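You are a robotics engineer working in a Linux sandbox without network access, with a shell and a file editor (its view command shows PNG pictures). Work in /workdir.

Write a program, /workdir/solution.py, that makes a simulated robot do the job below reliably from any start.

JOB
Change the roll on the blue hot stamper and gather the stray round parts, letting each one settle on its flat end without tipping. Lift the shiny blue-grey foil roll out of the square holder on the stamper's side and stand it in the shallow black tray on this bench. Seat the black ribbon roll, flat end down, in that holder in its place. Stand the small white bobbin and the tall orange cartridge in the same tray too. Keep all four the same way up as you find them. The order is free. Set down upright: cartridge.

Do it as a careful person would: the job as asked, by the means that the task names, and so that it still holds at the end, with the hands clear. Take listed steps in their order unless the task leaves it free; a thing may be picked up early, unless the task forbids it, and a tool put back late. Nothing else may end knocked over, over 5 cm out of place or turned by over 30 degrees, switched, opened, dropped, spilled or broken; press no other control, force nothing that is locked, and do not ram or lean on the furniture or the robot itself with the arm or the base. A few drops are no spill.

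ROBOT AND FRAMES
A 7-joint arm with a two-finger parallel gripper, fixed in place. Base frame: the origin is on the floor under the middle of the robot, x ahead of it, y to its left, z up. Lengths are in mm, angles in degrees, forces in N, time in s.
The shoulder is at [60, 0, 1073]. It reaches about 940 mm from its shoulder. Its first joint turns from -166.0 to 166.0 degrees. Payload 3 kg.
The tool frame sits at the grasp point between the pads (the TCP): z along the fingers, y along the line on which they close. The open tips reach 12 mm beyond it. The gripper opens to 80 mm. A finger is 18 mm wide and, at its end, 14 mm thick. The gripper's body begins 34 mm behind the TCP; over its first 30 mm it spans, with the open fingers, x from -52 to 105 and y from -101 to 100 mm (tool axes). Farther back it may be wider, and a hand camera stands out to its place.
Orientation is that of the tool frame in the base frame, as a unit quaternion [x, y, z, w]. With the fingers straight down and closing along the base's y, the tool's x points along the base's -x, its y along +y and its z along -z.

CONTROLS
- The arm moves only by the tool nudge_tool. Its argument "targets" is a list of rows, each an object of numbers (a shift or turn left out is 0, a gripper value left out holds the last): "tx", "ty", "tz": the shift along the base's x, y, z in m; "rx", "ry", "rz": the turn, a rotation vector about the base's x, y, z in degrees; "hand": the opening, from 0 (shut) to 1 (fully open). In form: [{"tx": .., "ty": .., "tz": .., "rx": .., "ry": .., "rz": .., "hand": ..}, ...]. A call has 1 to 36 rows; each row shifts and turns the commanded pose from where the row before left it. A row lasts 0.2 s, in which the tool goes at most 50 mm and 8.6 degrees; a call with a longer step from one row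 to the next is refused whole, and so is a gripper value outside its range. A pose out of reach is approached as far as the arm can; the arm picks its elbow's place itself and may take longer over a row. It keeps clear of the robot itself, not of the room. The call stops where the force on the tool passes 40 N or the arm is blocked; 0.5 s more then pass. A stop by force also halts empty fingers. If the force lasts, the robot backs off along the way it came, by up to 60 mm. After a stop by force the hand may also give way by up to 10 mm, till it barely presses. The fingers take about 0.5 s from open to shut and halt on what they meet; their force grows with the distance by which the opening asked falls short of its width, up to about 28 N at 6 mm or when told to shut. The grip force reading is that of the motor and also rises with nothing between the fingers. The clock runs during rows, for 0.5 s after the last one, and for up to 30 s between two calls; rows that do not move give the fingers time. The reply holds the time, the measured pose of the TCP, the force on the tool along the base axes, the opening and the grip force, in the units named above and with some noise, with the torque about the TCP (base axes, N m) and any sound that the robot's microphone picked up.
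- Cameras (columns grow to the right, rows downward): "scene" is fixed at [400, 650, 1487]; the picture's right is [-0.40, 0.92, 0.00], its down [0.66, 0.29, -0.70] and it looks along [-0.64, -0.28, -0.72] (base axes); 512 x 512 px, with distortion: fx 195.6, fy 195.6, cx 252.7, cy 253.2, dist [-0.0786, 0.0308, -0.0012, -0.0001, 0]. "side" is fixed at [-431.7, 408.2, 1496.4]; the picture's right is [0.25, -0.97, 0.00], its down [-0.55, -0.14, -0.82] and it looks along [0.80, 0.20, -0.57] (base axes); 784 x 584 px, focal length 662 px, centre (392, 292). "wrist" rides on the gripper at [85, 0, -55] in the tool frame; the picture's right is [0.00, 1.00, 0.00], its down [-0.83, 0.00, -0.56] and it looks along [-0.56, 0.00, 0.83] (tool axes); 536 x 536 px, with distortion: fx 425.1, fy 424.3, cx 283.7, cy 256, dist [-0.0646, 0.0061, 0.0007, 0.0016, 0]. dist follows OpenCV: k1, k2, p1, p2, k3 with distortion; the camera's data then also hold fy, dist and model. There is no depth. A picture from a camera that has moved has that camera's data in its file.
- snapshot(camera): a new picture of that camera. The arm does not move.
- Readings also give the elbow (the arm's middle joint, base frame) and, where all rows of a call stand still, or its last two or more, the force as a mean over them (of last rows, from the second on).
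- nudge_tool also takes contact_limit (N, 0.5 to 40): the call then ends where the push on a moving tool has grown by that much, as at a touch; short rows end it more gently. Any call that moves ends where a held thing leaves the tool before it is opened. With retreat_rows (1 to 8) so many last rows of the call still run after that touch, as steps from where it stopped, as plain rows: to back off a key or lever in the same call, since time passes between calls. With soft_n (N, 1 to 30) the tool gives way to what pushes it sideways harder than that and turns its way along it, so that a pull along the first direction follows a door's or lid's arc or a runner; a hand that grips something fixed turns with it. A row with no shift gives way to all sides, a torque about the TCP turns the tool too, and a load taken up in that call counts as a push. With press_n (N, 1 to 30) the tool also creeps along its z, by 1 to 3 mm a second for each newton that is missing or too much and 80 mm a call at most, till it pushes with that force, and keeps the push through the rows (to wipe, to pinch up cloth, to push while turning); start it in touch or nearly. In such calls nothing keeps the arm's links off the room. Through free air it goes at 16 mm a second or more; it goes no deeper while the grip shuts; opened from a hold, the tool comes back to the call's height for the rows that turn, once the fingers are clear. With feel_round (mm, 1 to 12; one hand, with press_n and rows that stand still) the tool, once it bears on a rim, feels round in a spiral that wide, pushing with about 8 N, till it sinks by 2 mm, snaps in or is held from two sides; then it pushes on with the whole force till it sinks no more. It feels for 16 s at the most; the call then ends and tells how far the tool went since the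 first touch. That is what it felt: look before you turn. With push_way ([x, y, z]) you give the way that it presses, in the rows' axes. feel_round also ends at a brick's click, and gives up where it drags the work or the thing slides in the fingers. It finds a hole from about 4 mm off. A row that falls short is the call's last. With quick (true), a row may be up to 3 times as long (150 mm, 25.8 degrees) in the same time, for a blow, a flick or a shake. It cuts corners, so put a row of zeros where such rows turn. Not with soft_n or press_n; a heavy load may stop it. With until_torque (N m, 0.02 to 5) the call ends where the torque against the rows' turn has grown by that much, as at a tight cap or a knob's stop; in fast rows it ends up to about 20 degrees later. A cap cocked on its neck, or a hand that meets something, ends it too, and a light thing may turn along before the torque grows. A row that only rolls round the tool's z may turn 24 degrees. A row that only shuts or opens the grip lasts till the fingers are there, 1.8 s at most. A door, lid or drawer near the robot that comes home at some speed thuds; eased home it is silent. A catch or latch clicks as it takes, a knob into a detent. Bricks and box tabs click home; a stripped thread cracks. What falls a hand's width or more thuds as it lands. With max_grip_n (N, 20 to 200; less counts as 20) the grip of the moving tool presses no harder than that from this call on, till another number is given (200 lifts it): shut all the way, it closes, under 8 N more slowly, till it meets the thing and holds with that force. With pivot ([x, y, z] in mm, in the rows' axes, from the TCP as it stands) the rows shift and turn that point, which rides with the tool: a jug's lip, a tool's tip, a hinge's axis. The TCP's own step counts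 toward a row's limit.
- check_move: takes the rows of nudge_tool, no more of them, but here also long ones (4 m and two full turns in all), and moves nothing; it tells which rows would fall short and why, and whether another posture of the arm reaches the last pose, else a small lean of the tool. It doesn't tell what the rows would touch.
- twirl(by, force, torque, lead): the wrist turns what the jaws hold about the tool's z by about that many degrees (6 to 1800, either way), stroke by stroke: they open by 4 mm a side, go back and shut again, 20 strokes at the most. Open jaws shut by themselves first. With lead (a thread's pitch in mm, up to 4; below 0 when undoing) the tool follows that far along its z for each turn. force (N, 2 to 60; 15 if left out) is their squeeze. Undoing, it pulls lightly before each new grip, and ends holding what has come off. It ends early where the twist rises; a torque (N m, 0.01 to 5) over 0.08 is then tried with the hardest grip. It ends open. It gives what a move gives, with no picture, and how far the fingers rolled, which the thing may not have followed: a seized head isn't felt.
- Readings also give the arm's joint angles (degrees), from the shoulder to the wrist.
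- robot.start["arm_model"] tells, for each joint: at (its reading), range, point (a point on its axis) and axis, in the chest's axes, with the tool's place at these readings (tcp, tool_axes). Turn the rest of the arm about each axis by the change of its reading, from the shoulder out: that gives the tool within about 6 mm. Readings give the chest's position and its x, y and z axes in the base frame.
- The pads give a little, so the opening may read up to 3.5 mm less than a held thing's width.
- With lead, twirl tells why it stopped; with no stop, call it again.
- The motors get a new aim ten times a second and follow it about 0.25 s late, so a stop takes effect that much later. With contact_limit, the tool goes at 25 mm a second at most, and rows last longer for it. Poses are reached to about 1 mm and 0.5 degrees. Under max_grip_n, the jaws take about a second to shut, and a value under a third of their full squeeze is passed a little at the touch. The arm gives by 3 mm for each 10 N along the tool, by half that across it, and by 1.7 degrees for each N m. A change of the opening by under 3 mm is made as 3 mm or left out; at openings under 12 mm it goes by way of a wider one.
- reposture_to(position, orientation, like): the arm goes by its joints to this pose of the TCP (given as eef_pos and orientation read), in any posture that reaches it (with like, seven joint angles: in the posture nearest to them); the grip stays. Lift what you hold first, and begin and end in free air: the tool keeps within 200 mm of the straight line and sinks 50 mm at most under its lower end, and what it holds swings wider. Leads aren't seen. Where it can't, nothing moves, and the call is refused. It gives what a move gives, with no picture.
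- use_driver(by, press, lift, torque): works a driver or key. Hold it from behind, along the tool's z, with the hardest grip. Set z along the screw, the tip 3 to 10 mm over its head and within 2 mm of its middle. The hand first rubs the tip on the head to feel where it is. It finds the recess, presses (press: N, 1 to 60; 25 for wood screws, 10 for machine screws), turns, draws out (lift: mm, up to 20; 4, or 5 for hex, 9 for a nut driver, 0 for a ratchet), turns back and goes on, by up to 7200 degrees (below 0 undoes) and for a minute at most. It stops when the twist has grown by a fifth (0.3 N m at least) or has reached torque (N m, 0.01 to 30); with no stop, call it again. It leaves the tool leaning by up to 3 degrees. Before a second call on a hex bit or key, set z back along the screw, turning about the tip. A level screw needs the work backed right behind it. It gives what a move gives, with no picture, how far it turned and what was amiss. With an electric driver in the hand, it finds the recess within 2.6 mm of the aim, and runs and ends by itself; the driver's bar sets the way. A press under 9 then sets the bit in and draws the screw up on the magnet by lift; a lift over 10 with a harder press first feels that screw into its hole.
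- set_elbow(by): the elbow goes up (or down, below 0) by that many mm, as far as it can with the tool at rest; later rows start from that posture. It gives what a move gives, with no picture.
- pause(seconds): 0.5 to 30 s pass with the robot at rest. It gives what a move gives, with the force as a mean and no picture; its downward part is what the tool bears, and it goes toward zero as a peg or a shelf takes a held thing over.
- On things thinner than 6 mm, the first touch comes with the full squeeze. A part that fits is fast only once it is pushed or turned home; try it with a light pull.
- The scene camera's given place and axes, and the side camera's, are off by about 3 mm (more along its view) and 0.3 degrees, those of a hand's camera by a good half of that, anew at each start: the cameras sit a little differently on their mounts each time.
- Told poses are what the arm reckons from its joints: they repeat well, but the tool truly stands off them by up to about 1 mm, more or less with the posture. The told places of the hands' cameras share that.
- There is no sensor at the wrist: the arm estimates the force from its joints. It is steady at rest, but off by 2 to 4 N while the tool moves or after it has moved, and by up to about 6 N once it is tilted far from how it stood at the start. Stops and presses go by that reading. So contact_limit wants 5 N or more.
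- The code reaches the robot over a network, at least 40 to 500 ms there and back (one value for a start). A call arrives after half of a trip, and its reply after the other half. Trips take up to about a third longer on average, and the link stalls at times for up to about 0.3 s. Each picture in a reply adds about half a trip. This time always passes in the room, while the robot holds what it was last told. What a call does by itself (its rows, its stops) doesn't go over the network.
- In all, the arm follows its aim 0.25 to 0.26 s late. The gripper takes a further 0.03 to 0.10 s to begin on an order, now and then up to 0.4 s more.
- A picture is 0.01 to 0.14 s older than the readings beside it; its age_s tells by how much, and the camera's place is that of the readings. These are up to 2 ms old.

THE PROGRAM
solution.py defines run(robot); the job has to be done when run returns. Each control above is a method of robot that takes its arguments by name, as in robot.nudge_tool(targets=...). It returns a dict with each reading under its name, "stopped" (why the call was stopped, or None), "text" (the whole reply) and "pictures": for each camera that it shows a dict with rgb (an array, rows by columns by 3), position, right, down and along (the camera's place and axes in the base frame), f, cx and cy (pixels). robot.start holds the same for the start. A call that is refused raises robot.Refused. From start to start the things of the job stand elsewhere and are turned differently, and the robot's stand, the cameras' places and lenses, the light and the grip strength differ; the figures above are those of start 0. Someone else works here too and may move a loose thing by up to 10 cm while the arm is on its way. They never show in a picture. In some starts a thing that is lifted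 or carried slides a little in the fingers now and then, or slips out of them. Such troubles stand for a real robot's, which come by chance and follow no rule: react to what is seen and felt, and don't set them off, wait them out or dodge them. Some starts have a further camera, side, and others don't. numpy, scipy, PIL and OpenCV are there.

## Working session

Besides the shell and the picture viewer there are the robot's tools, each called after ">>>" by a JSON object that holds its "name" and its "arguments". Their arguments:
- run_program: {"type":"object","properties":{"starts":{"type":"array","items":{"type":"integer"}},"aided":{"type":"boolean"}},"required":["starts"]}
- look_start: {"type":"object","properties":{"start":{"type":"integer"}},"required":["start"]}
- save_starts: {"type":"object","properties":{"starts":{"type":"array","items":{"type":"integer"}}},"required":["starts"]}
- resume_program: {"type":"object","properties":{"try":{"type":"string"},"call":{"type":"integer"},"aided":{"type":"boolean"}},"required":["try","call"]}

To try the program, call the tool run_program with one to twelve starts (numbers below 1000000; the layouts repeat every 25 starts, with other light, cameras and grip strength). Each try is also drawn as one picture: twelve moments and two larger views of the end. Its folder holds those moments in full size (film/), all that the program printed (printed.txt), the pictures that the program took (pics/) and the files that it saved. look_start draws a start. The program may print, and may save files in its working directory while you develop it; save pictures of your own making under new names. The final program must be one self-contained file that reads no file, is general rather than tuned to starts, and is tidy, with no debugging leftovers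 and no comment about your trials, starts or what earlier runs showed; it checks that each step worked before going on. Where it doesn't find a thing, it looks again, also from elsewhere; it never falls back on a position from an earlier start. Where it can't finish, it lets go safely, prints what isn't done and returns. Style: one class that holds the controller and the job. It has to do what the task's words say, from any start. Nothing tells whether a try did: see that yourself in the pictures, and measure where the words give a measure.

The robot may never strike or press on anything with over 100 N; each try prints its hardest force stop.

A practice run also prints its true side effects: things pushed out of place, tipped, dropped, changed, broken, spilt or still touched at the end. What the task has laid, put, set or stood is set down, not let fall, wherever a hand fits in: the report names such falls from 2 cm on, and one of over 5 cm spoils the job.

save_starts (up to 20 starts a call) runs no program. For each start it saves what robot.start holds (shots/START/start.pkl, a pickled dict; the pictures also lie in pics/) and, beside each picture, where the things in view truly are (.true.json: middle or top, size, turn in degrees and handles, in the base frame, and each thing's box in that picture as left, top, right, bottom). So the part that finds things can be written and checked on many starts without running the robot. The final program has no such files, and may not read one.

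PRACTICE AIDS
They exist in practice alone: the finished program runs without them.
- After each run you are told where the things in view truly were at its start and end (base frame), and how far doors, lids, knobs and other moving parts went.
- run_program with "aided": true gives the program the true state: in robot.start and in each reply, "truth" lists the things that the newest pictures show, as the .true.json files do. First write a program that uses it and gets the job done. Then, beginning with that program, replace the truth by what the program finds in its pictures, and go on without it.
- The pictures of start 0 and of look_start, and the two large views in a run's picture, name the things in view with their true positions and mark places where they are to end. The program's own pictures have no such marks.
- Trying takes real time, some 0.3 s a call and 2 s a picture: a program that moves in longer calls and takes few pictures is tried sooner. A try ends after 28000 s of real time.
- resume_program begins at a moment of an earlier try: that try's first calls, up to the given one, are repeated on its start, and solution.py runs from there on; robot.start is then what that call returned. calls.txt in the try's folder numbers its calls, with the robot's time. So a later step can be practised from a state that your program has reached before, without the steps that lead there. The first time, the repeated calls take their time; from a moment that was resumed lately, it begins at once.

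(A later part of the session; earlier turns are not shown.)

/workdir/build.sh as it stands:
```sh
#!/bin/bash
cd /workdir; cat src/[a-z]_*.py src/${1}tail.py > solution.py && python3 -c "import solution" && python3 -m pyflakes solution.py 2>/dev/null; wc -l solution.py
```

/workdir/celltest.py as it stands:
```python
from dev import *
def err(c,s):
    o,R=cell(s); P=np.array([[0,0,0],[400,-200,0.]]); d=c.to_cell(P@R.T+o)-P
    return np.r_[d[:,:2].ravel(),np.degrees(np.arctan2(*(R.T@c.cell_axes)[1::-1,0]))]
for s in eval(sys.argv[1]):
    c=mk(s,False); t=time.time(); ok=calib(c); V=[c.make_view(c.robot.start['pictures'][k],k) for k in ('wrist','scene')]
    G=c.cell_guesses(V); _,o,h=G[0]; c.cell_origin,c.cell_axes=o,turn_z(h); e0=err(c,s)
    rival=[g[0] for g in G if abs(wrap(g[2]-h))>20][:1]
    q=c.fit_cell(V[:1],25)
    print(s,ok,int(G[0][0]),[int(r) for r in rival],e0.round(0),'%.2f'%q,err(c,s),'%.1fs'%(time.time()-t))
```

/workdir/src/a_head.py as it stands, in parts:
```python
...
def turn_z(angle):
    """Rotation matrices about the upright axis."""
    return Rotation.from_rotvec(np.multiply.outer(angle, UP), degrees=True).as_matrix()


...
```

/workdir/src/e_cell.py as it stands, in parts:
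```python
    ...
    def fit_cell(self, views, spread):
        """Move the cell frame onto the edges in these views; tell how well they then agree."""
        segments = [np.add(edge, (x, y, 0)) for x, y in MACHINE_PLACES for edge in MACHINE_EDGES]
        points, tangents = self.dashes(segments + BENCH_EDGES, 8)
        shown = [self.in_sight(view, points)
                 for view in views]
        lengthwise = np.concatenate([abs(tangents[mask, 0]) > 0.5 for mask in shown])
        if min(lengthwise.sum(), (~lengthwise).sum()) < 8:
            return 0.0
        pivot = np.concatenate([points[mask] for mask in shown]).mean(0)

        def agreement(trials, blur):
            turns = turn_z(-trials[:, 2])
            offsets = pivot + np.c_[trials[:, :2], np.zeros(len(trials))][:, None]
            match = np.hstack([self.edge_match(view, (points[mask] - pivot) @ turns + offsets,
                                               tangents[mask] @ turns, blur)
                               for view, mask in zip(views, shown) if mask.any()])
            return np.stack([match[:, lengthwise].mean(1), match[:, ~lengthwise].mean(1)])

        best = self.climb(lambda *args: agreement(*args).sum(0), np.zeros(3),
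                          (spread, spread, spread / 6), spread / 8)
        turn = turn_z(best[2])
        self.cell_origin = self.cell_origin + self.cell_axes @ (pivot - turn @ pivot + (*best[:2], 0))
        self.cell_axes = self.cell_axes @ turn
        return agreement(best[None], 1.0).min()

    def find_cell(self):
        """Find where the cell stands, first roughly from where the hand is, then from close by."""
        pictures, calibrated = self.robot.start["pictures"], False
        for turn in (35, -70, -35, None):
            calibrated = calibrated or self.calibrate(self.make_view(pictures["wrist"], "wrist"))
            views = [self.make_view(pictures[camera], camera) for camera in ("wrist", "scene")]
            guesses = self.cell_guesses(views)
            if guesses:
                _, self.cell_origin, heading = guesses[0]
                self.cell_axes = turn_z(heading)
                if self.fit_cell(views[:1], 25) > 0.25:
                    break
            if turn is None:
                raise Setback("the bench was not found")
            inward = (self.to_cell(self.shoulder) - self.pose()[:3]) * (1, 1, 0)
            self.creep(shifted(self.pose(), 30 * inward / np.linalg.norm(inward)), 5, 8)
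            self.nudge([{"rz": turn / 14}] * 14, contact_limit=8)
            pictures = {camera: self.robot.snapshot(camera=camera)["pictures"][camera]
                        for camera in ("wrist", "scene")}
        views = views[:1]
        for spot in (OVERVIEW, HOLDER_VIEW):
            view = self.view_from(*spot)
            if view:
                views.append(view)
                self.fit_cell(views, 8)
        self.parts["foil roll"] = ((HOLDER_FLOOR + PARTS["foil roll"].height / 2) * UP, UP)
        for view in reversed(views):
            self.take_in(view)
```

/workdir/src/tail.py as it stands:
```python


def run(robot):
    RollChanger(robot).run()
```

View /tmp/m.png

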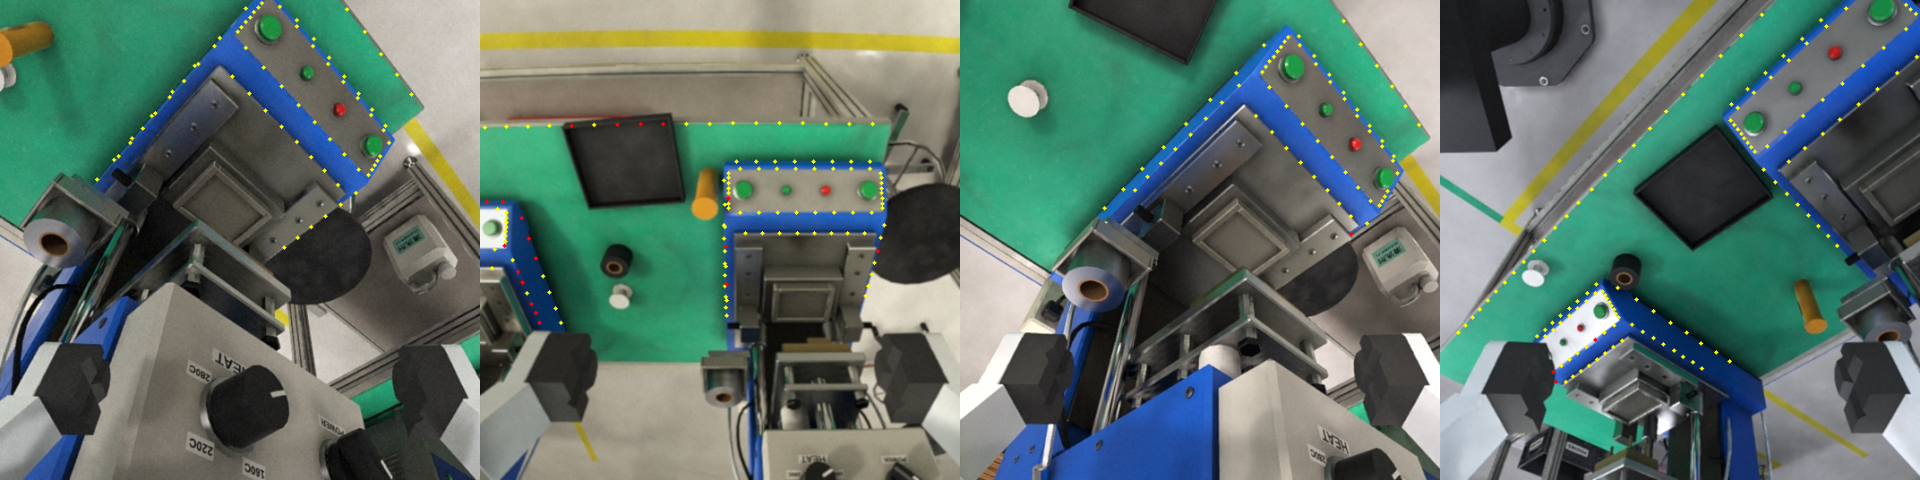

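```bash
cd /workdir; python3 - <<'E'
e=open('src/e_cell.py').read()
e=e.replace("        turn = turn_z(best[2])\n","        quality, turn = agreement(best[None], 1.0).min(), turn_z(best[2])\n").replace("        return agreement(best[None], 1.0).min()\n","        return quality\n").replace("25) > 0.25:","25) > 0.4:")
open('src/e_cell.py','w').write(e)
E
./build.sh dev; OMP_NUM_THREADS=1 python3 celltest.py "range(40)" | awk '{for(i=1;i<=NF;i++) if($i~/^-?[01]\.[0-9][0-9]$/) printf "%s ",$i} END{print ""}'
```

```text
1526 solution.py
0.82 0.85 0.81 0.77 0.61 0.77 0.80 0.80 0.84 0.57 0.76 0.73 0.78 0.85 0.83 0.68 0.68 0.80 0.74 0.70 0.75 0.81 0.87 0.66 0.62 0.87 0.72 0.75 0.65 0.69 0.74 0.77 0.79 0.79 0.72 0.78 0.76 0.80 0.80 0.72 
```

>>> {"name": "run_program", "arguments": {"starts": [3,5,8], "aided": true}}

```text
start 3: the program ran to its end; ended at 263 s after 135 calls; force stops 0; side effects: bobbin tipped; bobbin was dropped, not set down; bobbin was let fall 8 cm into its place; picture: runs/007_start3/film.png
truly, at the start (base frame, mm): foil roll middle [790.0, 480.0, 983.0], turned -90.0 degrees; tray middle [570.0, 323.0, 754.0], turned 168.0 degrees; ribbon roll middle [528.0, 76.0, 763.0], turned -121.0 degrees; hot stamper foil holder top [790.0, 480.0, 963.0], turned -90.0 degrees; bobbin middle [643.0, 182.0, 759.0], turned 22.0 degrees; glue cartridge middle [853.0, 421.0, 796.0], turned -59.0 degrees; hot staker heat dial middle [697.0, -41.0, 1183.0], turned to -0.0 degrees (shut 0.0, open 240.0); hot staker power switch middle [698.0, 35.0, 1183.0], turned to 0.0 degrees (shut 0.0, open 90.0)
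truly, at the end (base frame, mm): foil roll middle [612.0, 359.0, 767.0], turned -31.0 degrees; tray middle [573.0, 325.0, 754.0], turned 168.0 degrees; ribbon roll middle [791.0, 481.0, 983.0], turned -96.0 degrees; hot stamper foil holder top [790.0, 480.0, 963.0], turned -90.0 degrees; bobbin middle [592.0, 284.0, 763.0], turned -58.0 degrees; glue cartridge middle [522.0, 283.0, 800.0], turned -20.0 degrees; hot stamper heat dial middle [627.0, 569.0, 1183.0], turned to 0.0 degrees (shut 0.0, open 240.0); hot staker power switch middle [698.0, 35.0, 1183.0], turned to 0.0 degrees (shut 0.0, open 90.0); hot stamper hot head middle [739.0, 604.0, 1032.0], slid to -0.0 (shut 0.0, open 76.0); hot stamper power switch middle [628.0, 645.0, 1183.0], turned to 0.0 degrees (shut 0.0, open 90.0); hot staker heat dial middle [697.0, -41.0, 1183.0], turned to -0.0 degrees (shut 0.0, open 240.0); hot staker hot head middle [810.0, -7.0, 1034.0], slid to -0.0 (shut 0.0, open 74.0); hot stamper right start button middle [545.0, 510.0, 813.0], slid to -0.0 (shut 0.0, open 5.0); hot staker left start button middle [615.0, 90.0, 813.0], slid to -0.0 (shut 0.0, open 5.0); set up instruction sleeve middle [1066.0, 445.0, 1327.0], turned to 0.0 degrees (shut -20.0, open 50.0)
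truly, parts that move: hot staker heat dial turns from 0 (shut) to 240 (open) degrees: -0 at the start, -0 to -0 on the way, -0 at the end; hot staker power switch turns from 0 (shut) to 90 (open) degrees: 0 at the start, 0 to 0 on the way, 0 at the end; hot staker right start button slides from 0 (shut) to 5 (open) mm: -0 at the start, -0 to -0 on the way, -0 at the end; hot staker hot head slides from 0 (shut) to 74 (open) mm: -0 at the start, -0 to -0 on the way, -0 at the end; hot stamper heat dial turns from 0 (shut) to 240 (open) degrees: 0 at the start, 0 to 0 on the way, 0 at the end; hot stamper hot head slides from 0 (shut) to 76 (open) mm: -0 at the start, -0 to -0 on the way, -0 at the end; hot stamper power switch turns from 0 (shut) to 90 (open) degrees: 0 at the start, 0 to 0 on the way, 0 at the end; hot stamper right start button slides from 0 (shut) to 5 (open) mm: -0 at the start, -0 to -0 on the way, -0 at the end

start 5: the program ran to its end; ended at 326 s after 146 calls; force stops 0; side effects: none; picture: runs/007_start5/film.png
truly, at the start (base frame, mm): foil roll middle [640.0, 280.0, 983.0], turned -90.0 degrees; tray middle [413.0, 152.0, 754.0], turned 121.0 degrees; ribbon roll middle [556.0, -47.0, 763.0], turned 51.0 degrees; hot stamper foil holder top [640.0, 280.0, 963.0], turned -90.0 degrees; bobbin middle [641.0, 61.0, 759.0], turned -115.0 degrees; glue cartridge middle [753.0, 59.0, 796.0], turned 135.0 degrees; hot staker power switch middle [548.0, -165.0, 1183.0], turned to 0.0 degrees (shut 0.0, open 90.0); hot staker heat dial middle [547.0, -241.0, 1183.0], turned to -0.0 degrees (shut 0.0, open 240.0); hot staker hot head middle [660.0, -207.0, 1034.0], slid to -0.0 (shut 0.0, open 74.0); daily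 check instruction sleeve middle [916.0, -155.0, 1327.0], turned to 0.0 degrees (shut -2.0, open 50.0)
truly, at the end (base frame, mm): foil roll middle [464.0, 146.0, 767.0], turned -89.0 degrees; tray middle [413.0, 152.0, 754.0], turned 121.0 degrees; ribbon roll middle [639.0, 281.0, 983.0], turned -164.0 degrees; hot stamper foil holder top [640.0, 280.0, 963.0], turned -90.0 degrees; bobbin middle [377.0, 176.0, 763.0], turned -63.0 degrees; glue cartridge middle [390.0, 91.0, 800.0], turned 56.0 degrees; hot staker power switch middle [548.0, -165.0, 1183.0], turned to 0.0 degrees (shut 0.0, open 90.0); hot stamper heat dial middle [477.0, 369.0, 1183.0], turned to 0.0 degrees (shut 0.0, open 240.0); hot stamper hot head middle [589.0, 404.0, 1032.0], slid to -0.0 (shut 0.0, open 76.0); hot stamper power switch middle [478.0, 445.0, 1183.0], turned to 0.0 degrees (shut 0.0, open 90.0); hot staker hot head middle [660.0, -207.0, 1034.0], slid to -0.0 (shut 0.0, open 74.0); hot staker heat dial middle [547.0, -241.0, 1183.0], turned to -0.0 degrees (shut 0.0, open 240.0); set up instruction sleeve middle [916.0, 245.0, 1327.0], turned to 0.0 degrees (shut -20.0, open 50.0); hot staker left start button middle [465.0, -110.0, 813.0], slid to -0.0 (shut 0.0, open 5.0)
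truly, parts that move: hot staker power switch turns from 0 (shut) to 90 (open) degrees: 0 at the start, 0 to 0 on the way, 0 at the end; hot staker heat dial turns from 0 (shut) to 240 (open) degrees: -0 at the start, -0 to -0 on the way, -0 at the end; hot staker hot head slides from 0 (shut) to 74 (open) mm: -0 at the start, -0 to -0 on the way, -0 at the end; daily check instruction sleeve turns from -2 (shut) to 50 (open) degrees: 0 at the start, 0 to 0 on the way, 0 at the end; hot staker left start button slides from 0 (shut) to 5 (open) mm: -0 at the start, -0 to -0 on the way, -0 at the end; hot staker right start button slides from 0 (shut) to 5 (open) mm: -0 at the start, -0 to -0 on the way, -0 at the end; hot stamper heat dial turns from 0 (shut) to 240 (open) degrees: 0 at the start, 0 to 0 on the way, 0 at the end; hot stamper hot head slides from 0 (shut) to 76 (open) mm: -0 at the start, -0 to -0 on the way, -0 at the end

start 8: the program ran to its end; ended at 387 s after 192 calls; force stops 0; side effects: none; picture: runs/007_start8/film.png
truly, at the start (base frame, mm): foil roll middle [721.0, -255.0, 983.0], turned -135.0 degrees; tray middle [423.0, -195.0, 754.0], turned 151.0 degrees; ribbon roll middle [245.0, -307.0, 763.0], turned 10.0 degrees; hot stamper foil holder top [721.0, -255.0, 963.0], turned -135.0 degrees; bobbin middle [606.0, -370.0, 759.0], turned -65.0 degrees; glue cartridge middle [552.0, -269.0, 796.0], turned 97.0 degrees; hot stamper heat dial middle [669.0, -77.0, 1183.0], turned to 0.0 degrees (shut 0.0, open 240.0); hot stamper power switch middle [724.0, -24.0, 1183.0], turned to 0.0 degrees (shut 0.0, open 90.0); hot stamper hot head middle [773.0, -131.0, 1032.0], slid to -0.0 (shut 0.0, open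 76.0); hot stamper right start button middle [569.0, -60.0, 813.0], slid to -0.0 (shut 0.0, open 5.0)
truly, at the end (base frame, mm): foil roll middle [414.0, -146.0, 767.0], turned -46.0 degrees; tray middle [422.0, -195.0, 754.0], turned 151.0 degrees; ribbon roll middle [723.0, -254.0, 983.0], turned 19.0 degrees; hot stamper foil holder top [721.0, -255.0, 963.0], turned -135.0 degrees; bobbin middle [447.0, -233.0, 763.0], turned -21.0 degrees; glue cartridge middle [482.0, -171.0, 800.0], turned 97.0 degrees; hot staker power switch middle [342.0, -504.0, 1183.0], turned to 0.0 degrees (shut 0.0, open 90.0); hot stamper heat dial middle [669.0, -77.0, 1183.0], turned to 0.0 degrees (shut 0.0, open 240.0); hot staker heat dial middle [287.0, -557.0, 1183.0], turned to -0.0 degrees (shut 0.0, open 240.0); hot staker hot head middle [391.0, -613.0, 1034.0], slid to -0.0 (shut 0.0, open 74.0); hot stamper hot head middle [773.0, -131.0, 1032.0], slid to -0.0 (shut 0.0, open 76.0); hot stamper power switch middle [724.0, -24.0, 1183.0], turned to 0.0 degrees (shut 0.0, open 90.0); hot staker left start button middle [322.0, -407.0, 813.0], slid to -0.0 (shut 0.0, open 5.0)
truly, parts that move: hot stamper heat dial turns from 0 (shut) to 240 (open) degrees: 0 at the start, 0 to 0 on the way, 0 at the end; hot stamper power switch turns from 0 (shut) to 90 (open) degrees: 0 at the start, 0 to 0 on the way, 0 at the end; hot stamper hot head slides from 0 (shut) to 76 (open) mm: -0 at the start, -0 to -0 on the way, -0 at the end; hot stamper right start button slides from 0 (shut) to 5 (open) mm: -0 at the start, -0 to -0 on the way, -0 at the end; hot staker power switch turns from 0 (shut) to 90 (open) degrees: 0 at the start, 0 to 0 on the way, 0 at the end; hot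 staker heat dial turns from 0 (shut) to 240 (open) degrees: -0 at the start, -0 to -0 on the way, -0 at the end; hot staker hot head slides from 0 (shut) to 74 (open) mm: -0 at the start, -0 to -0 on the way, -0 at the end; hot staker left start button slides from 0 (shut) to 5 (open) mm: -0 at the start, -0 to -0 on the way, -0 at the end
```

```bash
cd /workdir; cut -c1-170 runs/007_start3/dbg.txt | awk '/bobbin|bob=/ || 1' | tail -75 | head -62
```

```text
    False unsure []  foi=1.4 tra=1.7 rib=1.3 bob=0.7 car=0.7 
127.8 pic20 deliver [  35.9  -15.5 1060.2  -25.    39.6] F[0.0, -0.1, -0.1] w65.8 
    True unsure []  foi=1.4 tra=1.7 rib=0.4 bob=0.7 car=0.7 
136.9 pic21 survey [ 146.5 -108.9 1169.9   30.   -33.9] F[1.2, -0.5, -1.2] w79.8 
    False unsure []  foi=1.7 tra=2.2 rib=0.4 bob=0.8 car=1.3 
plan plan_fetch ('bobbin', 'tray') 1.0
144.7 pic22 close_in [ 270.6 -144.   843.7   -9.9  -19.9] F[0.2, 1.3, 2.0] w60.8 
    True unsure []  foi=1.7 tra=2.2 rib=0.4 bob=1.3 car=1.3 
147.3 pic23 close_in [ 284.6 -144.7  802.7   -9.9  -19.9] F[-2.1, 0.1, 0.9] w60.8 
    True unsure []  foi=1.7 tra=2.2 rib=0.4 bob=1.1 car=1.3 
149.2 pic24 close_in [ 293.4 -146.4  780.7   -9.9  -19.9] F[-1.6, -0.3, 0.8] w60.8 
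    True unsure []  foi=1.7 tra=2.2 rib=0.4 bob=1.1 car=1.3 
150.7 pic25 close_in [ 297.7 -147.5  769.   -10.4  -20.2] F[-0.3, -0.6, 1.1] w60.8 
    True unsure []  foi=1.7 tra=2.2 rib=0.4 bob=1.0 car=1.3 
153.8 pic26 fetch [ 297.1 -147.5  789.2   -9.9  -20.3] F[-0.9, -0.8, -1.7] w39.0 
    False unsure []  foi=1.7 tra=2.2 rib=0.4 bob=1.3 car=1.3 
plan plan_carry ('bobbin', 'tray') 1.0
159.4 stop [ 225.2 -214.3  845.8   26.8  -20.2] F[1.5, 0.3, 1.1] w0.0 stopped in row 8: the held thing left the tool; the commanded pose is 
Setback: the bobbin slipped out of the fingers.
165.4 pic27 survey [ 153.4 -116.4 1169.    44.8  -33.8] F[0.1, -1.9, -2.4] w80.1 
    False unsure []  foi=2.1 tra=2.1 rib=351.1 bob=0.9/t180 car=1.3 
Setback: no way to the ribbon roll.
172.1 pic28 survey [ 160.8 -123.4 1169.9   60.2  -34.1] F[0.3, -3.3, 1.4] w80.1 
    False unsure []  foi=1.8 tra=2.2 rib=351.9 bob=0.7/t180 car=1.2 
Setback: no way to the ribbon roll.
174.9 pic29 survey [ 160.9 -123.3 1169.9   60.1  -34.1] F[0.3, -3.3, 1.4] w80.1 
    False unsure []  foi=1.8 tra=1.7 rib=352.6 bob=0.9/t180 car=1.1 
plan plan_fetch ('cartridge', 'tray') 1.0
185.2 pic30 close_in [112.   31.6 881.8 -30.1  49.8] F[1.6, -0.8, 0.6] w59.0 
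    True unsure []  foi=1.8 tra=1.7 rib=352.6 bob=0.9/t180 car=2.9 
Setback: the way to the cartridge is too tight.
194.3 pic31 survey [ 153.1 -116.9 1170.8   44.8  -33.9] F[0.1, -0.4, 0.7] w80.1 
    False unsure []  foi=2.2 tra=2.5 rib=352.5 bob=1.3/t180 car=1.5 
plan plan_fetch ('cartridge', 'tray') 1.0
204.5 pic32 close_in [105.9  23.2 880.6 -40.   49.7] F[-1.5, -0.6, 1.3] w59.0 
    True unsure []  foi=2.2 tra=2.5 rib=352.5 bob=1.3/t180 car=1.6 
207.2 pic33 close_in [ 80.3  46.2 852.8 -40.1  50. ] F[-0.7, -2.3, 0.7] w59.0 
    True unsure []  foi=2.2 tra=2.5 rib=352.5 bob=1.3/t180 car=1.4 
209.0 pic34 close_in [ 67.   59.1 838.7 -40.   50.1] F[-0.9, -1.0, 3.1] w59.0 
    True unsure []  foi=2.2 tra=2.5 rib=352.5 bob=1.3/t180 car=0.9 
210.7 pic35 close_in [ 59.4  64.2 829.  -39.9  50.1] F[-0.9, -2.3, 2.0] w59.0 
    True unsure []  foi=2.2 tra=2.5 rib=352.5 bob=1.3/t180 car=0.9 
214.2 pic36 fetch [ 59.1  64.8 849.6 -40.   50.1] F[0.6, -0.3, -1.0] w37.7 
    False unsure []  foi=2.2 tra=2.5 rib=352.5 bob=1.3/t180 car=2.6 HOLD CHANGED [-2.4  0.  -0.5] 2.9
plan plan_carry ('cartridge', 'tray') 1.0
225.4 pic37 let_down [ 197.  -267.   860.7    0.1   53.2] F[-0.6, -0.1, 1.7] w37.7 
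    False unsure []  foi=2.2 tra=2.5 rib=352.5 bob=1.3/t180 car=1.0/t3 HOLD CHANGED [ 1.8  0.  -0.2] -2.8
227.4 pic38 let_down [ 193.8 -268.3  850.4   -0.1   50.3] F[-0.8, -0.4, 0.6] w37.7 
    False unsure []  foi=2.2 tra=2.5 rib=352.5 bob=1.3/t180 car=2.0 HOLD CHANGED [-0.2  0.   1.8] -2.6
232.6 stop [ 193.7 -268.1  833.    -0.1   47.8] F[-0.3, -1.8, 1.7] w37.7 stopped in row 21: the force on the tool changed by as much as was ask
232.6 pic39 let_down [ 193.7 -268.1  833.    -0.1   47.8] F[-0.3, -1.8, 1.7] w37.7 stopped in row 21: the force on the tool changed by as much as was ask
    False unsure []  foi=2.2 tra=2.5 rib=352.5 bob=1.3/t180 car=1.4/t2 HOLD CHANGED [ 0.3  0.  -1.5] 2.5
237.9 pic40 deliver [ 241.5 -268.5  892.1   -0.1   47.8] F[-1.1, 0.2, 0.6] w48.6 
    True unsure []  foi=2.2 tra=2.5 rib=352.5 bob=1.3/t180 car=1.3 
246.0 pic41 survey [ 161.1 -123.  1169.5   59.6  -33.8] F[0.5, -1.6, 0.7] w79.8 
    False unsure []  foi=1.5 tra=1.4 rib=352.6 bob=0.8/t180 car=0.6 
Setback: no way to the ribbon roll.
249.0 pic42 survey [ 161.4 -123.1 1170.5   60.   -33.9] F[0.9, -1.2, -0.3] w79.8 
    False unsure []  foi=1.2 tra=1.2 rib=352.0 bob=0.8/t180 car=0.5 
Setback: no way to the ribbon roll.
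251.9 pic43 survey [ 160.2 -122.9 1169.3   60.   -34.4] F[0.5, -1.2, -0.8] w79.8 
    False unsure []  foi=1.4 tra=1.2 rib=352.3 bob=0.9/t180 car=0.3 
```

```bash
cd /workdir; grep -E "Setback|plan|MOVED|HOLD|cell err|Done|Not " runs/007_start[58]/dbg.txt | cut -c10-190; grep -c pic runs/007_start*/dbg.txt
```

```text
start5/dbg.txt:plan plan_fetch ('foil roll', 'tray') 1.0
start5/dbg.txt:    False unsure []  foi=1.5 tra=0.9 rib=1.2 bob=1.7 car=2.2 HOLD CHANGED [ 0.4 -0.   0.7] 3.1
start5/dbg.txt:plan plan_carry ('foil roll', 'tray') 1.0
start5/dbg.txt:    False unsure []  foi=0.3/t3 tra=0.9 rib=1.2 bob=1.7 car=2.2 HOLD CHANGED [-0.8  0.  -0.7] -4.3
start5/dbg.txt:plan plan_fetch ('ribbon roll', 'holder') 1.0
start5/dbg.txt:plan plan_carry ('ribbon roll', 'holder') 1.0
start5/dbg.txt:    False unsure []  foi=0.9 tra=0.8 rib=2.0 bob=1.9 car=2.1 HOLD CHANGED [2.  0.  2.3] 3.1
start5/dbg.txt:plan plan_fetch ('bobbin', 'tray') 1.0
start5/dbg.txt:   TRUTH MOVED bobbin [220.   1. 759.] [259. -49. 759.] 0
start5/dbg.txt:Setback: the bobbin has moved.
start5/dbg.txt:plan plan_fetch ('bobbin', 'tray') 1.0
start5/dbg.txt:plan plan_carry ('bobbin', 'tray') 1.0
start5/dbg.txt:plan plan_fetch ('cartridge', 'tray') 1.0
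start5/dbg.txt:plan plan_carry ('cartridge', 'tray') 1.0
start5/dbg.txt:Setback: no way to the ribbon roll.
start5/dbg.txt:Setback: no way to the ribbon roll.
start5/dbg.txt:Setback: no way to the ribbon roll.
start5/dbg.txt:Setback: no way to the ribbon roll.
start5/dbg.txt:Setback: no way to the ribbon roll.
start5/dbg.txt:Setback: no way to the ribbon roll.
start5/dbg.txt:Setback: no way to the ribbon roll.
start5/dbg.txt:Not done: the ribbon roll does not stand in the holder.
start5/dbg.txt:cell err [1.12404231 0.80985246 0.        ] [0.7348609  0.03337559 0.        ] holder [0.21683254 0.19173379]
start8/dbg.txt:plan plan_fetch ('foil roll', 'tray') 1.0
start8/dbg.txt:plan plan_carry ('foil roll', 'tray') 1.0
start8/dbg.txt:    False unsure []  foi=0.4 tra=2.1 rib=2.3 bob=1.0 car=1.9 HOLD CHANGED [0.4 0.  0.1] -2.6
start8/dbg.txt:plan plan_fetch ('ribbon roll', 'holder') 1.0
start8/dbg.txt:plan plan_carry ('ribbon roll', 'holder') 1.0
start8/dbg.txt:    False unsure []  foi=1.2 tra=1.8 rib=1.2 bob=0.8 car=1.4 HOLD CHANGED [2.  0.  3.3] 4.6
start8/dbg.txt:plan plan_fetch ('bobbin', 'tray') 1.0
start8/dbg.txt:plan plan_carry ('bobbin', 'tray') 1.0
start8/dbg.txt:plan plan_fetch ('cartridge', 'tray') 1.0
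start8/dbg.txt:plan plan_carry ('cartridge', 'tray') 1.0
start8/dbg.txt:plan plan_fetch ('ribbon roll', 'holder') 0.3
start8/dbg.txt:Setback: the fingers missed the ribbon roll.
start8/dbg.txt:plan plan_fetch ('ribbon roll', 'holder') 1.0
start8/dbg.txt:Setback: the ribbon roll has moved.
start8/dbg.txt:plan plan_fetch ('ribbon roll', 'holder') 1.0
start8/dbg.txt:Setback: the ribbon roll has moved.
start8/dbg.txt:plan plan_fetch ('ribbon roll', 'holder') 1.0
start8/dbg.txt:Setback: the ribbon roll has moved.
start8/dbg.txt:plan plan_fetch ('ribbon roll', 'holder') 1.0
start8/dbg.txt:Setback: the ribbon roll has moved.
start8/dbg.txt:plan plan_fetch ('ribbon roll', 'holder') 1.0
start8/dbg.txt:Setback: the ribbon roll has moved.
start8/dbg.txt:Setback: no way to the ribbon roll.
start8/dbg.txt:Not done: the ribbon roll does not stand in the holder.
start8/dbg.txt:cell err [ 0.84006638 -0.02266897  0.        ] [ 0.50583376 -0.68974247  0.        ] holder [ 0.21924518 -1.19752185]
runs/007_start3/dbg.txt:48
runs/007_start5/dbg.txt:54
runs/007_start8/dbg.txt:67
```

```bash
cd /workdir; ls; wc -l src/*.py; cat build.sh; cat src/a_head.py
```

```text
build.sh
caltest.py
cellov.py
celltest.py
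dev.py
explore_base.py
geom.py
heat.py
heat2.py
kin.py
logs.py
model.py
mont.py
ortho.py
ov.py
parttest.py
pics
plantest.py
plot.py
runs
seams.py
shots
solution.py
src
start0
summ.py
summ2.py
util.py
why.py
  202 src/a_head.py
  469 src/b_plan.py
   65 src/c_move.py
  152 src/d_see.py
   45 src/devtail.py
   89 src/e_cell.py
  202 src/f_parts.py
  115 src/g_look.py
  187 src/h_job.py
    4 src/tail.py
 1530 total
#!/bin/bash
cd /workdir; cat src/[a-z]_*.py src/${1}tail.py > solution.py && python3 -c "import solution" && python3 -m pyflakes solution.py 2>/dev/null; wc -l solution.py
"""Change the hot stamper's roll and stand the stray round parts in the tray.

Lengths are in mm and angles in degrees. The work is done in the cell frame: its origin is on
the floor under the middle of the roll holder, x runs along the bench toward the second
machine, y toward the back of the bench, z up. Where the cell stands is found in the pictures.

A tool pose is (x, y, z, azimuth, lean). The fingers always close along a level line; azimuth
is the direction of the hand's camera side, and lean tips the hand's back toward that side.
"""
from collections import namedtuple

import cv2
import numpy as np
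from scipy import ndimage, optimize
from scipy.spatial.transform import Rotation

UP = np.array([0.0, 0.0, 1.0])

# The furniture. Boxes are (x0, x1, y0, y1, z0, z1).
BENCH_Z = 743.0
BENCH = (-265, 935, -325, 275, 660, BENCH_Z)
HOLDER = (-35, 35, -35, 35, 945, 975.5)
HOLDER_FLOOR, HOLDER_WALL = 963.0, 4.0
MACHINE_PLACES = ((0, 0), (610, 70))
MACHINE = (
    *((-251, 1, -274 + 9.5 * i, 205, 743, 790 + 7 * i) for i in range(7)),  # base, sloping in front
    (-43, -17, -262, -232, 743, 827),    # buttons
    (-233, -207, -262, -232, 743, 827),
    (-170, -80, -258, -232, 743, 824),
    (-236, -14, -186, 95, 824, 845),     # table
    (-233, -17, -172, 0, 824, 863),      # guides
    (-190, -60, -115, 15, 824, 885),     # nest
    (-242, -8, -60, 35, 824, 905),        # clamps
    (-204, -46, 10, 34, 824, 1115),      # guide rods
    (-201, -49, 55, 190, 824, 1115),     # column
    (-184, -66, -115, 52, 995, 1115),    # hot head
    (-202, -48, -154, 190, 1115, 1294),  # housing
    (-185, -68, -177, -154, 1160, 1205),  # dials
    (-147, -103, -87, -43, 1292, 1435),  # stroke screw
)
MACHINE_MIDDLE = -125
HOSE = ((-48, -15, 35, 65, 1090, 1142), (-21, -7, 33, 44, 1040, 1095), (-12, -5, 36, 52, 1010, 1046),
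        (-14, -5, 45, 64, 975, 1018), (-25, -7, 56, 84, 925, 980), (-48, -18, 76, 112, 865, 932))
SURROUNDINGS = (
    (-450, 1050, 255, 400, 743, 1600),   # notices behind the bench
    (-450, -255, -250, 400, 743, 1600),  # post and notice on its left
    (900, 1050, -340, 400, 743, 1600),   # posts on its right
    (-450, 1050, -330, 400, 1540, 1600),  # lamp
)
# Edges of a machine that show well: the button panel, the table and the base.
MACHINE_EDGES = (
    ((-240, -267, 786), (-10, -267, 786)), ((-240, -214, 829), (-10, -214, 829)),
    ((-230, -185, 842.5), (-20, -185, 842.5)), ((-245, -272, 770), (-5, -272, 770)),
    *(((x, -265, 787.5), (x, -216, 827.5)) for x in (-243, -7.5)),
    *(((x, -205, 830), (x, 0, 830)) for x in (-250.3, 0.3)),
    *(((x, -260, 767), (x, 100, 767)) for x in (-250.3, 0.3)),
)
BENCH_EDGES = [((x, -324, BENCH_Z), (x + 290, -324, BENCH_Z)) for x in (-250, 40, 330, 620)]
TRAY_HALF = np.array([75.0, 85.0])
TRAY_TOP, TRAY_FLOOR, TRAY_WALL = 765.0, 747.0, 4.0

# depth: how far under its top the pads take it. drums: the cylinders (radius, from, to) that
# make it up, along its axis from the middle. core: the radii of the card core in a roll's ends.
Part = namedtuple("Part", "radius height depth colour drums core")
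PARTS = {
    "foil roll": Part(28.0, 40.0, 8.5, None, ((27.7, -20.2, 20.2),), (11.7, 13.9)),
    "ribbon roll": Part(27.0, 40.0, 8.5, "black", ((26.7, -20.2, 20.2),), (11.7, 13.9)),
    "bobbin": Part(19.5, 32.0, 6.0, "white", ((19.7, -16, -13), (9, -13, 13), (19.7, 13, 16)), ()),
    "cartridge": Part(18.5, 106.0, 19.0, "orange", ((15.7, -53, 48.2), (18.7, 48.2, 53)), ()),
}

GOALS = {"foil roll": "tray", "ribbon roll": "holder", "bobbin": "tray", "cartridge": "tray"}

# The arm: modified Denavit-Hartenberg rows (a, d, alpha, sign, offset), and spheres
# (x, y, z, radius) that wrap each link. Link 7 is the tool.
JOINTS = ((0, 0, 0, 1, 0), (0, 0, -90, 1, 0), (0, 316, 90, 1, 0), (82.5, 0, 90, -1, 0),
          (-82.5, 384, -90, 1, 0), (0, 0, 90, -1, 180), (88, 0, 90, 1, 45))
FLANGE_TO_TOOL = (135.0, 207.0)
LEAST_ELBOW_BEND = 36.0
LINK_SPHERES = {
    2: [(0, 0, -80, 62), (40, 30, -20, 62), (82, 20, 0, 60), (82, 60, 0, 58)],
    3: [(0, 0, 20, 60), (0, 0, 60, 58), (-40, 30, 20, 60), (-82, 80, 0, 62)],
    4: [(0, 0, -240, 60), (0, 10, -200, 60), (0, 45, -165, 52), (0, 70, -130, 44),
        (0, 85, -90, 42), (0, 88, -50, 44), (0, 80, 0, 55), (0, 45, 0, 55)],
    5: [(0, 0, 0, 56), (45, 5, 5, 54), (88, 40, 0, 49), (88, 5, 0, 52), (88, -25, 0, 49)],
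    6: [(0, 0, 78, 48), (30, 30, 82, 35), (48, 48, 82, 35)],
}
HAND_SPHERES = (
    [(x, y, -45, 14) for x in (-11, 11) for y in (-91, -68, -45, -22, 0, 22, 45, 68, 91)]
    + [(0, y, -76, 32) for y in (-74, -37, 0, 37, 74)] + [(0, 88, -108, 21)]
    + [(-40, y, z, 14) for y in (-6, 6) for z in (-53, -72)]
    + [(93, y, -65, 18) for y in (-8, 8)] + [(62, 0, -79, 12)])
FINGER_SPHERES = [(x, 7, z, 7.5) for x in (-3, 3) for z in (5.5, -4)] + [(0, 14, -21, 13)]
CAMERA_PLACE = np.array([85.0, 0.0, -55.0])
CAMERA_AXES = np.array([(0, 1, 0), (-0.827, 0, -0.562), (-0.562, 0, 0.827)]).T
# The outline of a finger's dark pad in the tool frame, with y counted from the pad's face.
PAD_SEAMS = (((9, 9, 9), (9, 9, -5.6)), ((8.5, 8, -5.6), (-9, 8, -5.6)),
             ((9, 1, 9.35), (9, 12, 9.35)), ((-8.45, 1, -5.6), (-8.45, 9, -5.6)))
LINK_MARGIN, HAND_MARGIN, FINGER_MARGIN, LOAD_MARGIN = 14.0, 6.0, 2.5, 7.0
# The robot's own body in the base frame: upright capsules (x, y, z0, z1, radius) and its plate.
BODY_CAPSULES = ((60, 0, 740, 1073, 100), (-160, 165, 740, 1600, 45))
BODY_PLATE = (-200, 170, -135, 235, 600, 745)

# What the hand is like on a stretch: its opening, a part that is no obstacle to it, and the
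# spheres that wrap what it carries.
Hand = namedtuple("Hand", "opening ignore load", defaults=(None, None))
# A way through tool poses, the posture in which it ends, and which start and end it joins.
Way = namedtuple("Way", "cost poses joints start end")
# A picture: its camera's place and axes in the base frame, its lens, its edges and colours, and
# the readings beside it if it is the hand camera's.
View = namedtuple("View", "eye axes focal centre lens edges colours reading")
BLURS = (1.0, 2.0, 4.0, 8.0)

# Points that the hand's camera is aimed at when things are searched for, and from how far.
OVERVIEW = ((180, -90, BENCH_Z), 520)
HOLDER_VIEW = ((0, 0, 1003), 260)
SEARCH_VIEWS = (((470, -265, BENCH_Z), 400), ((180, 110, BENCH_Z), 430), ((-110, -300, BENCH_Z), 380),
                ((70, -130, BENCH_Z), 340), ((290, -130, BENCH_Z), 340), ((740, -170, BENCH_Z), 430))

CAUTIONS = (1.0, 0.6, 0.3)
MOST_STEPS, MOST_SETBACKS = 40, 7
GRIP_FORCE = 40.0
FULL_OPEN = 80.0
STAND_OFF = 80.0
FIRST_LIFT = 20.0
HOVER = 30.0
FIELD_ORIGIN, FIELD_END, FIELD_STEP = np.array([-450, -560, 620]), (1050, 330, 1580), 6.0

# A part as found in a picture: how much of it is in sight and how well that agrees with it.
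Sighting = namedtuple("Sighting", "middle axis share edges colour")


class Setback(Exception):
    """A step did not work out."""


def turn_z(angle):
    """Rotation matrices about the upright axis."""
    return Rotation.from_rotvec(np.multiply.outer(angle, UP), degrees=True).as_matrix()


def wrap(angle, period=360.0):
    """The equivalent angle nearest to zero."""
    return (angle + period / 2) % period - period / 2


def tool_axes(pose):
    """Rotation matrices of tool poses."""
    azimuth, lean = np.radians(pose[..., 3]), np.radians(pose[..., 4])
    ca, sa, cl, sl = np.cos(azimuth), np.sin(azimuth), np.cos(lean), np.sin(lean)
    rows = [[ca * cl, sa, -ca * sl], [sa * cl, -ca, -sa * sl], [-sl, 0 * sl, -cl]]
    return np.stack([np.stack(row, -1) for row in rows], -2)


def shifted(pose, offset):
    """Tool poses moved by an offset without turning."""
    offset = np.asarray(offset, float)
    return pose + np.concatenate([offset, np.zeros(offset.shape[:-1] + (2,))], -1)


def backed_off(pose, distance):
    """Tool poses drawn back along their fingers."""
    return shifted(pose, -distance * tool_axes(pose)[..., 2])


def walls(half_x, half_y, thickness, low, high):
    """The four walls of an open box round the z axis."""
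    return [(-half_x, half_x, y, y + thickness, low, high) for y in (-half_y, half_y - thickness)] + [
        (x, x + thickness, -half_y, half_y, low, high) for x in (-half_x, half_x - thickness)]


def box_distance(points, box):
    """Signed distance of points from a box."""
    box = np.asarray(box, np.float32)
    gap = np.maximum(box[::2] - points, points - box[1::2])
    return np.sqrt((np.maximum(gap, 0) ** 2).sum(-1)) + np.minimum(gap.max(-1), 0)


class RollChanger:
    """The controller and the job."""

    def __init__(self, robot):
        self.robot = robot
        self.reading = robot.start
        model = robot.start["arm_model"]
        self.limits = np.array(model["range"], float).T
        self.shoulder = np.add(robot.start["chest position"], model["point"][0])
        self.random = np.random.default_rng(0)
        self.field = self.distance_field()
        self.cell_origin, self.cell_axes = np.zeros(3), np.eye(3)
        self.camera_shift, self.camera_turn = np.zeros(3), np.eye(3)
        self.holder = None   # x, y
        self.tray = None     # x, y, heading
        self.parts = {}      # name: (middle, axis)
        self.unsure = {"tray", *PARTS}   # what has to be seen before the job goes on
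        self.held = None
        self.hold = None     # middle and axis of the held part in the tool frame
        self.bad_grasps = []
        self.holder_misses = 0
        self.vain_eyes = []  # where the camera has been in the present search
        self.setbacks = dict.fromkeys(PARTS, 0)
        self.caution = 1.0   # the share of the margins that is kept
```

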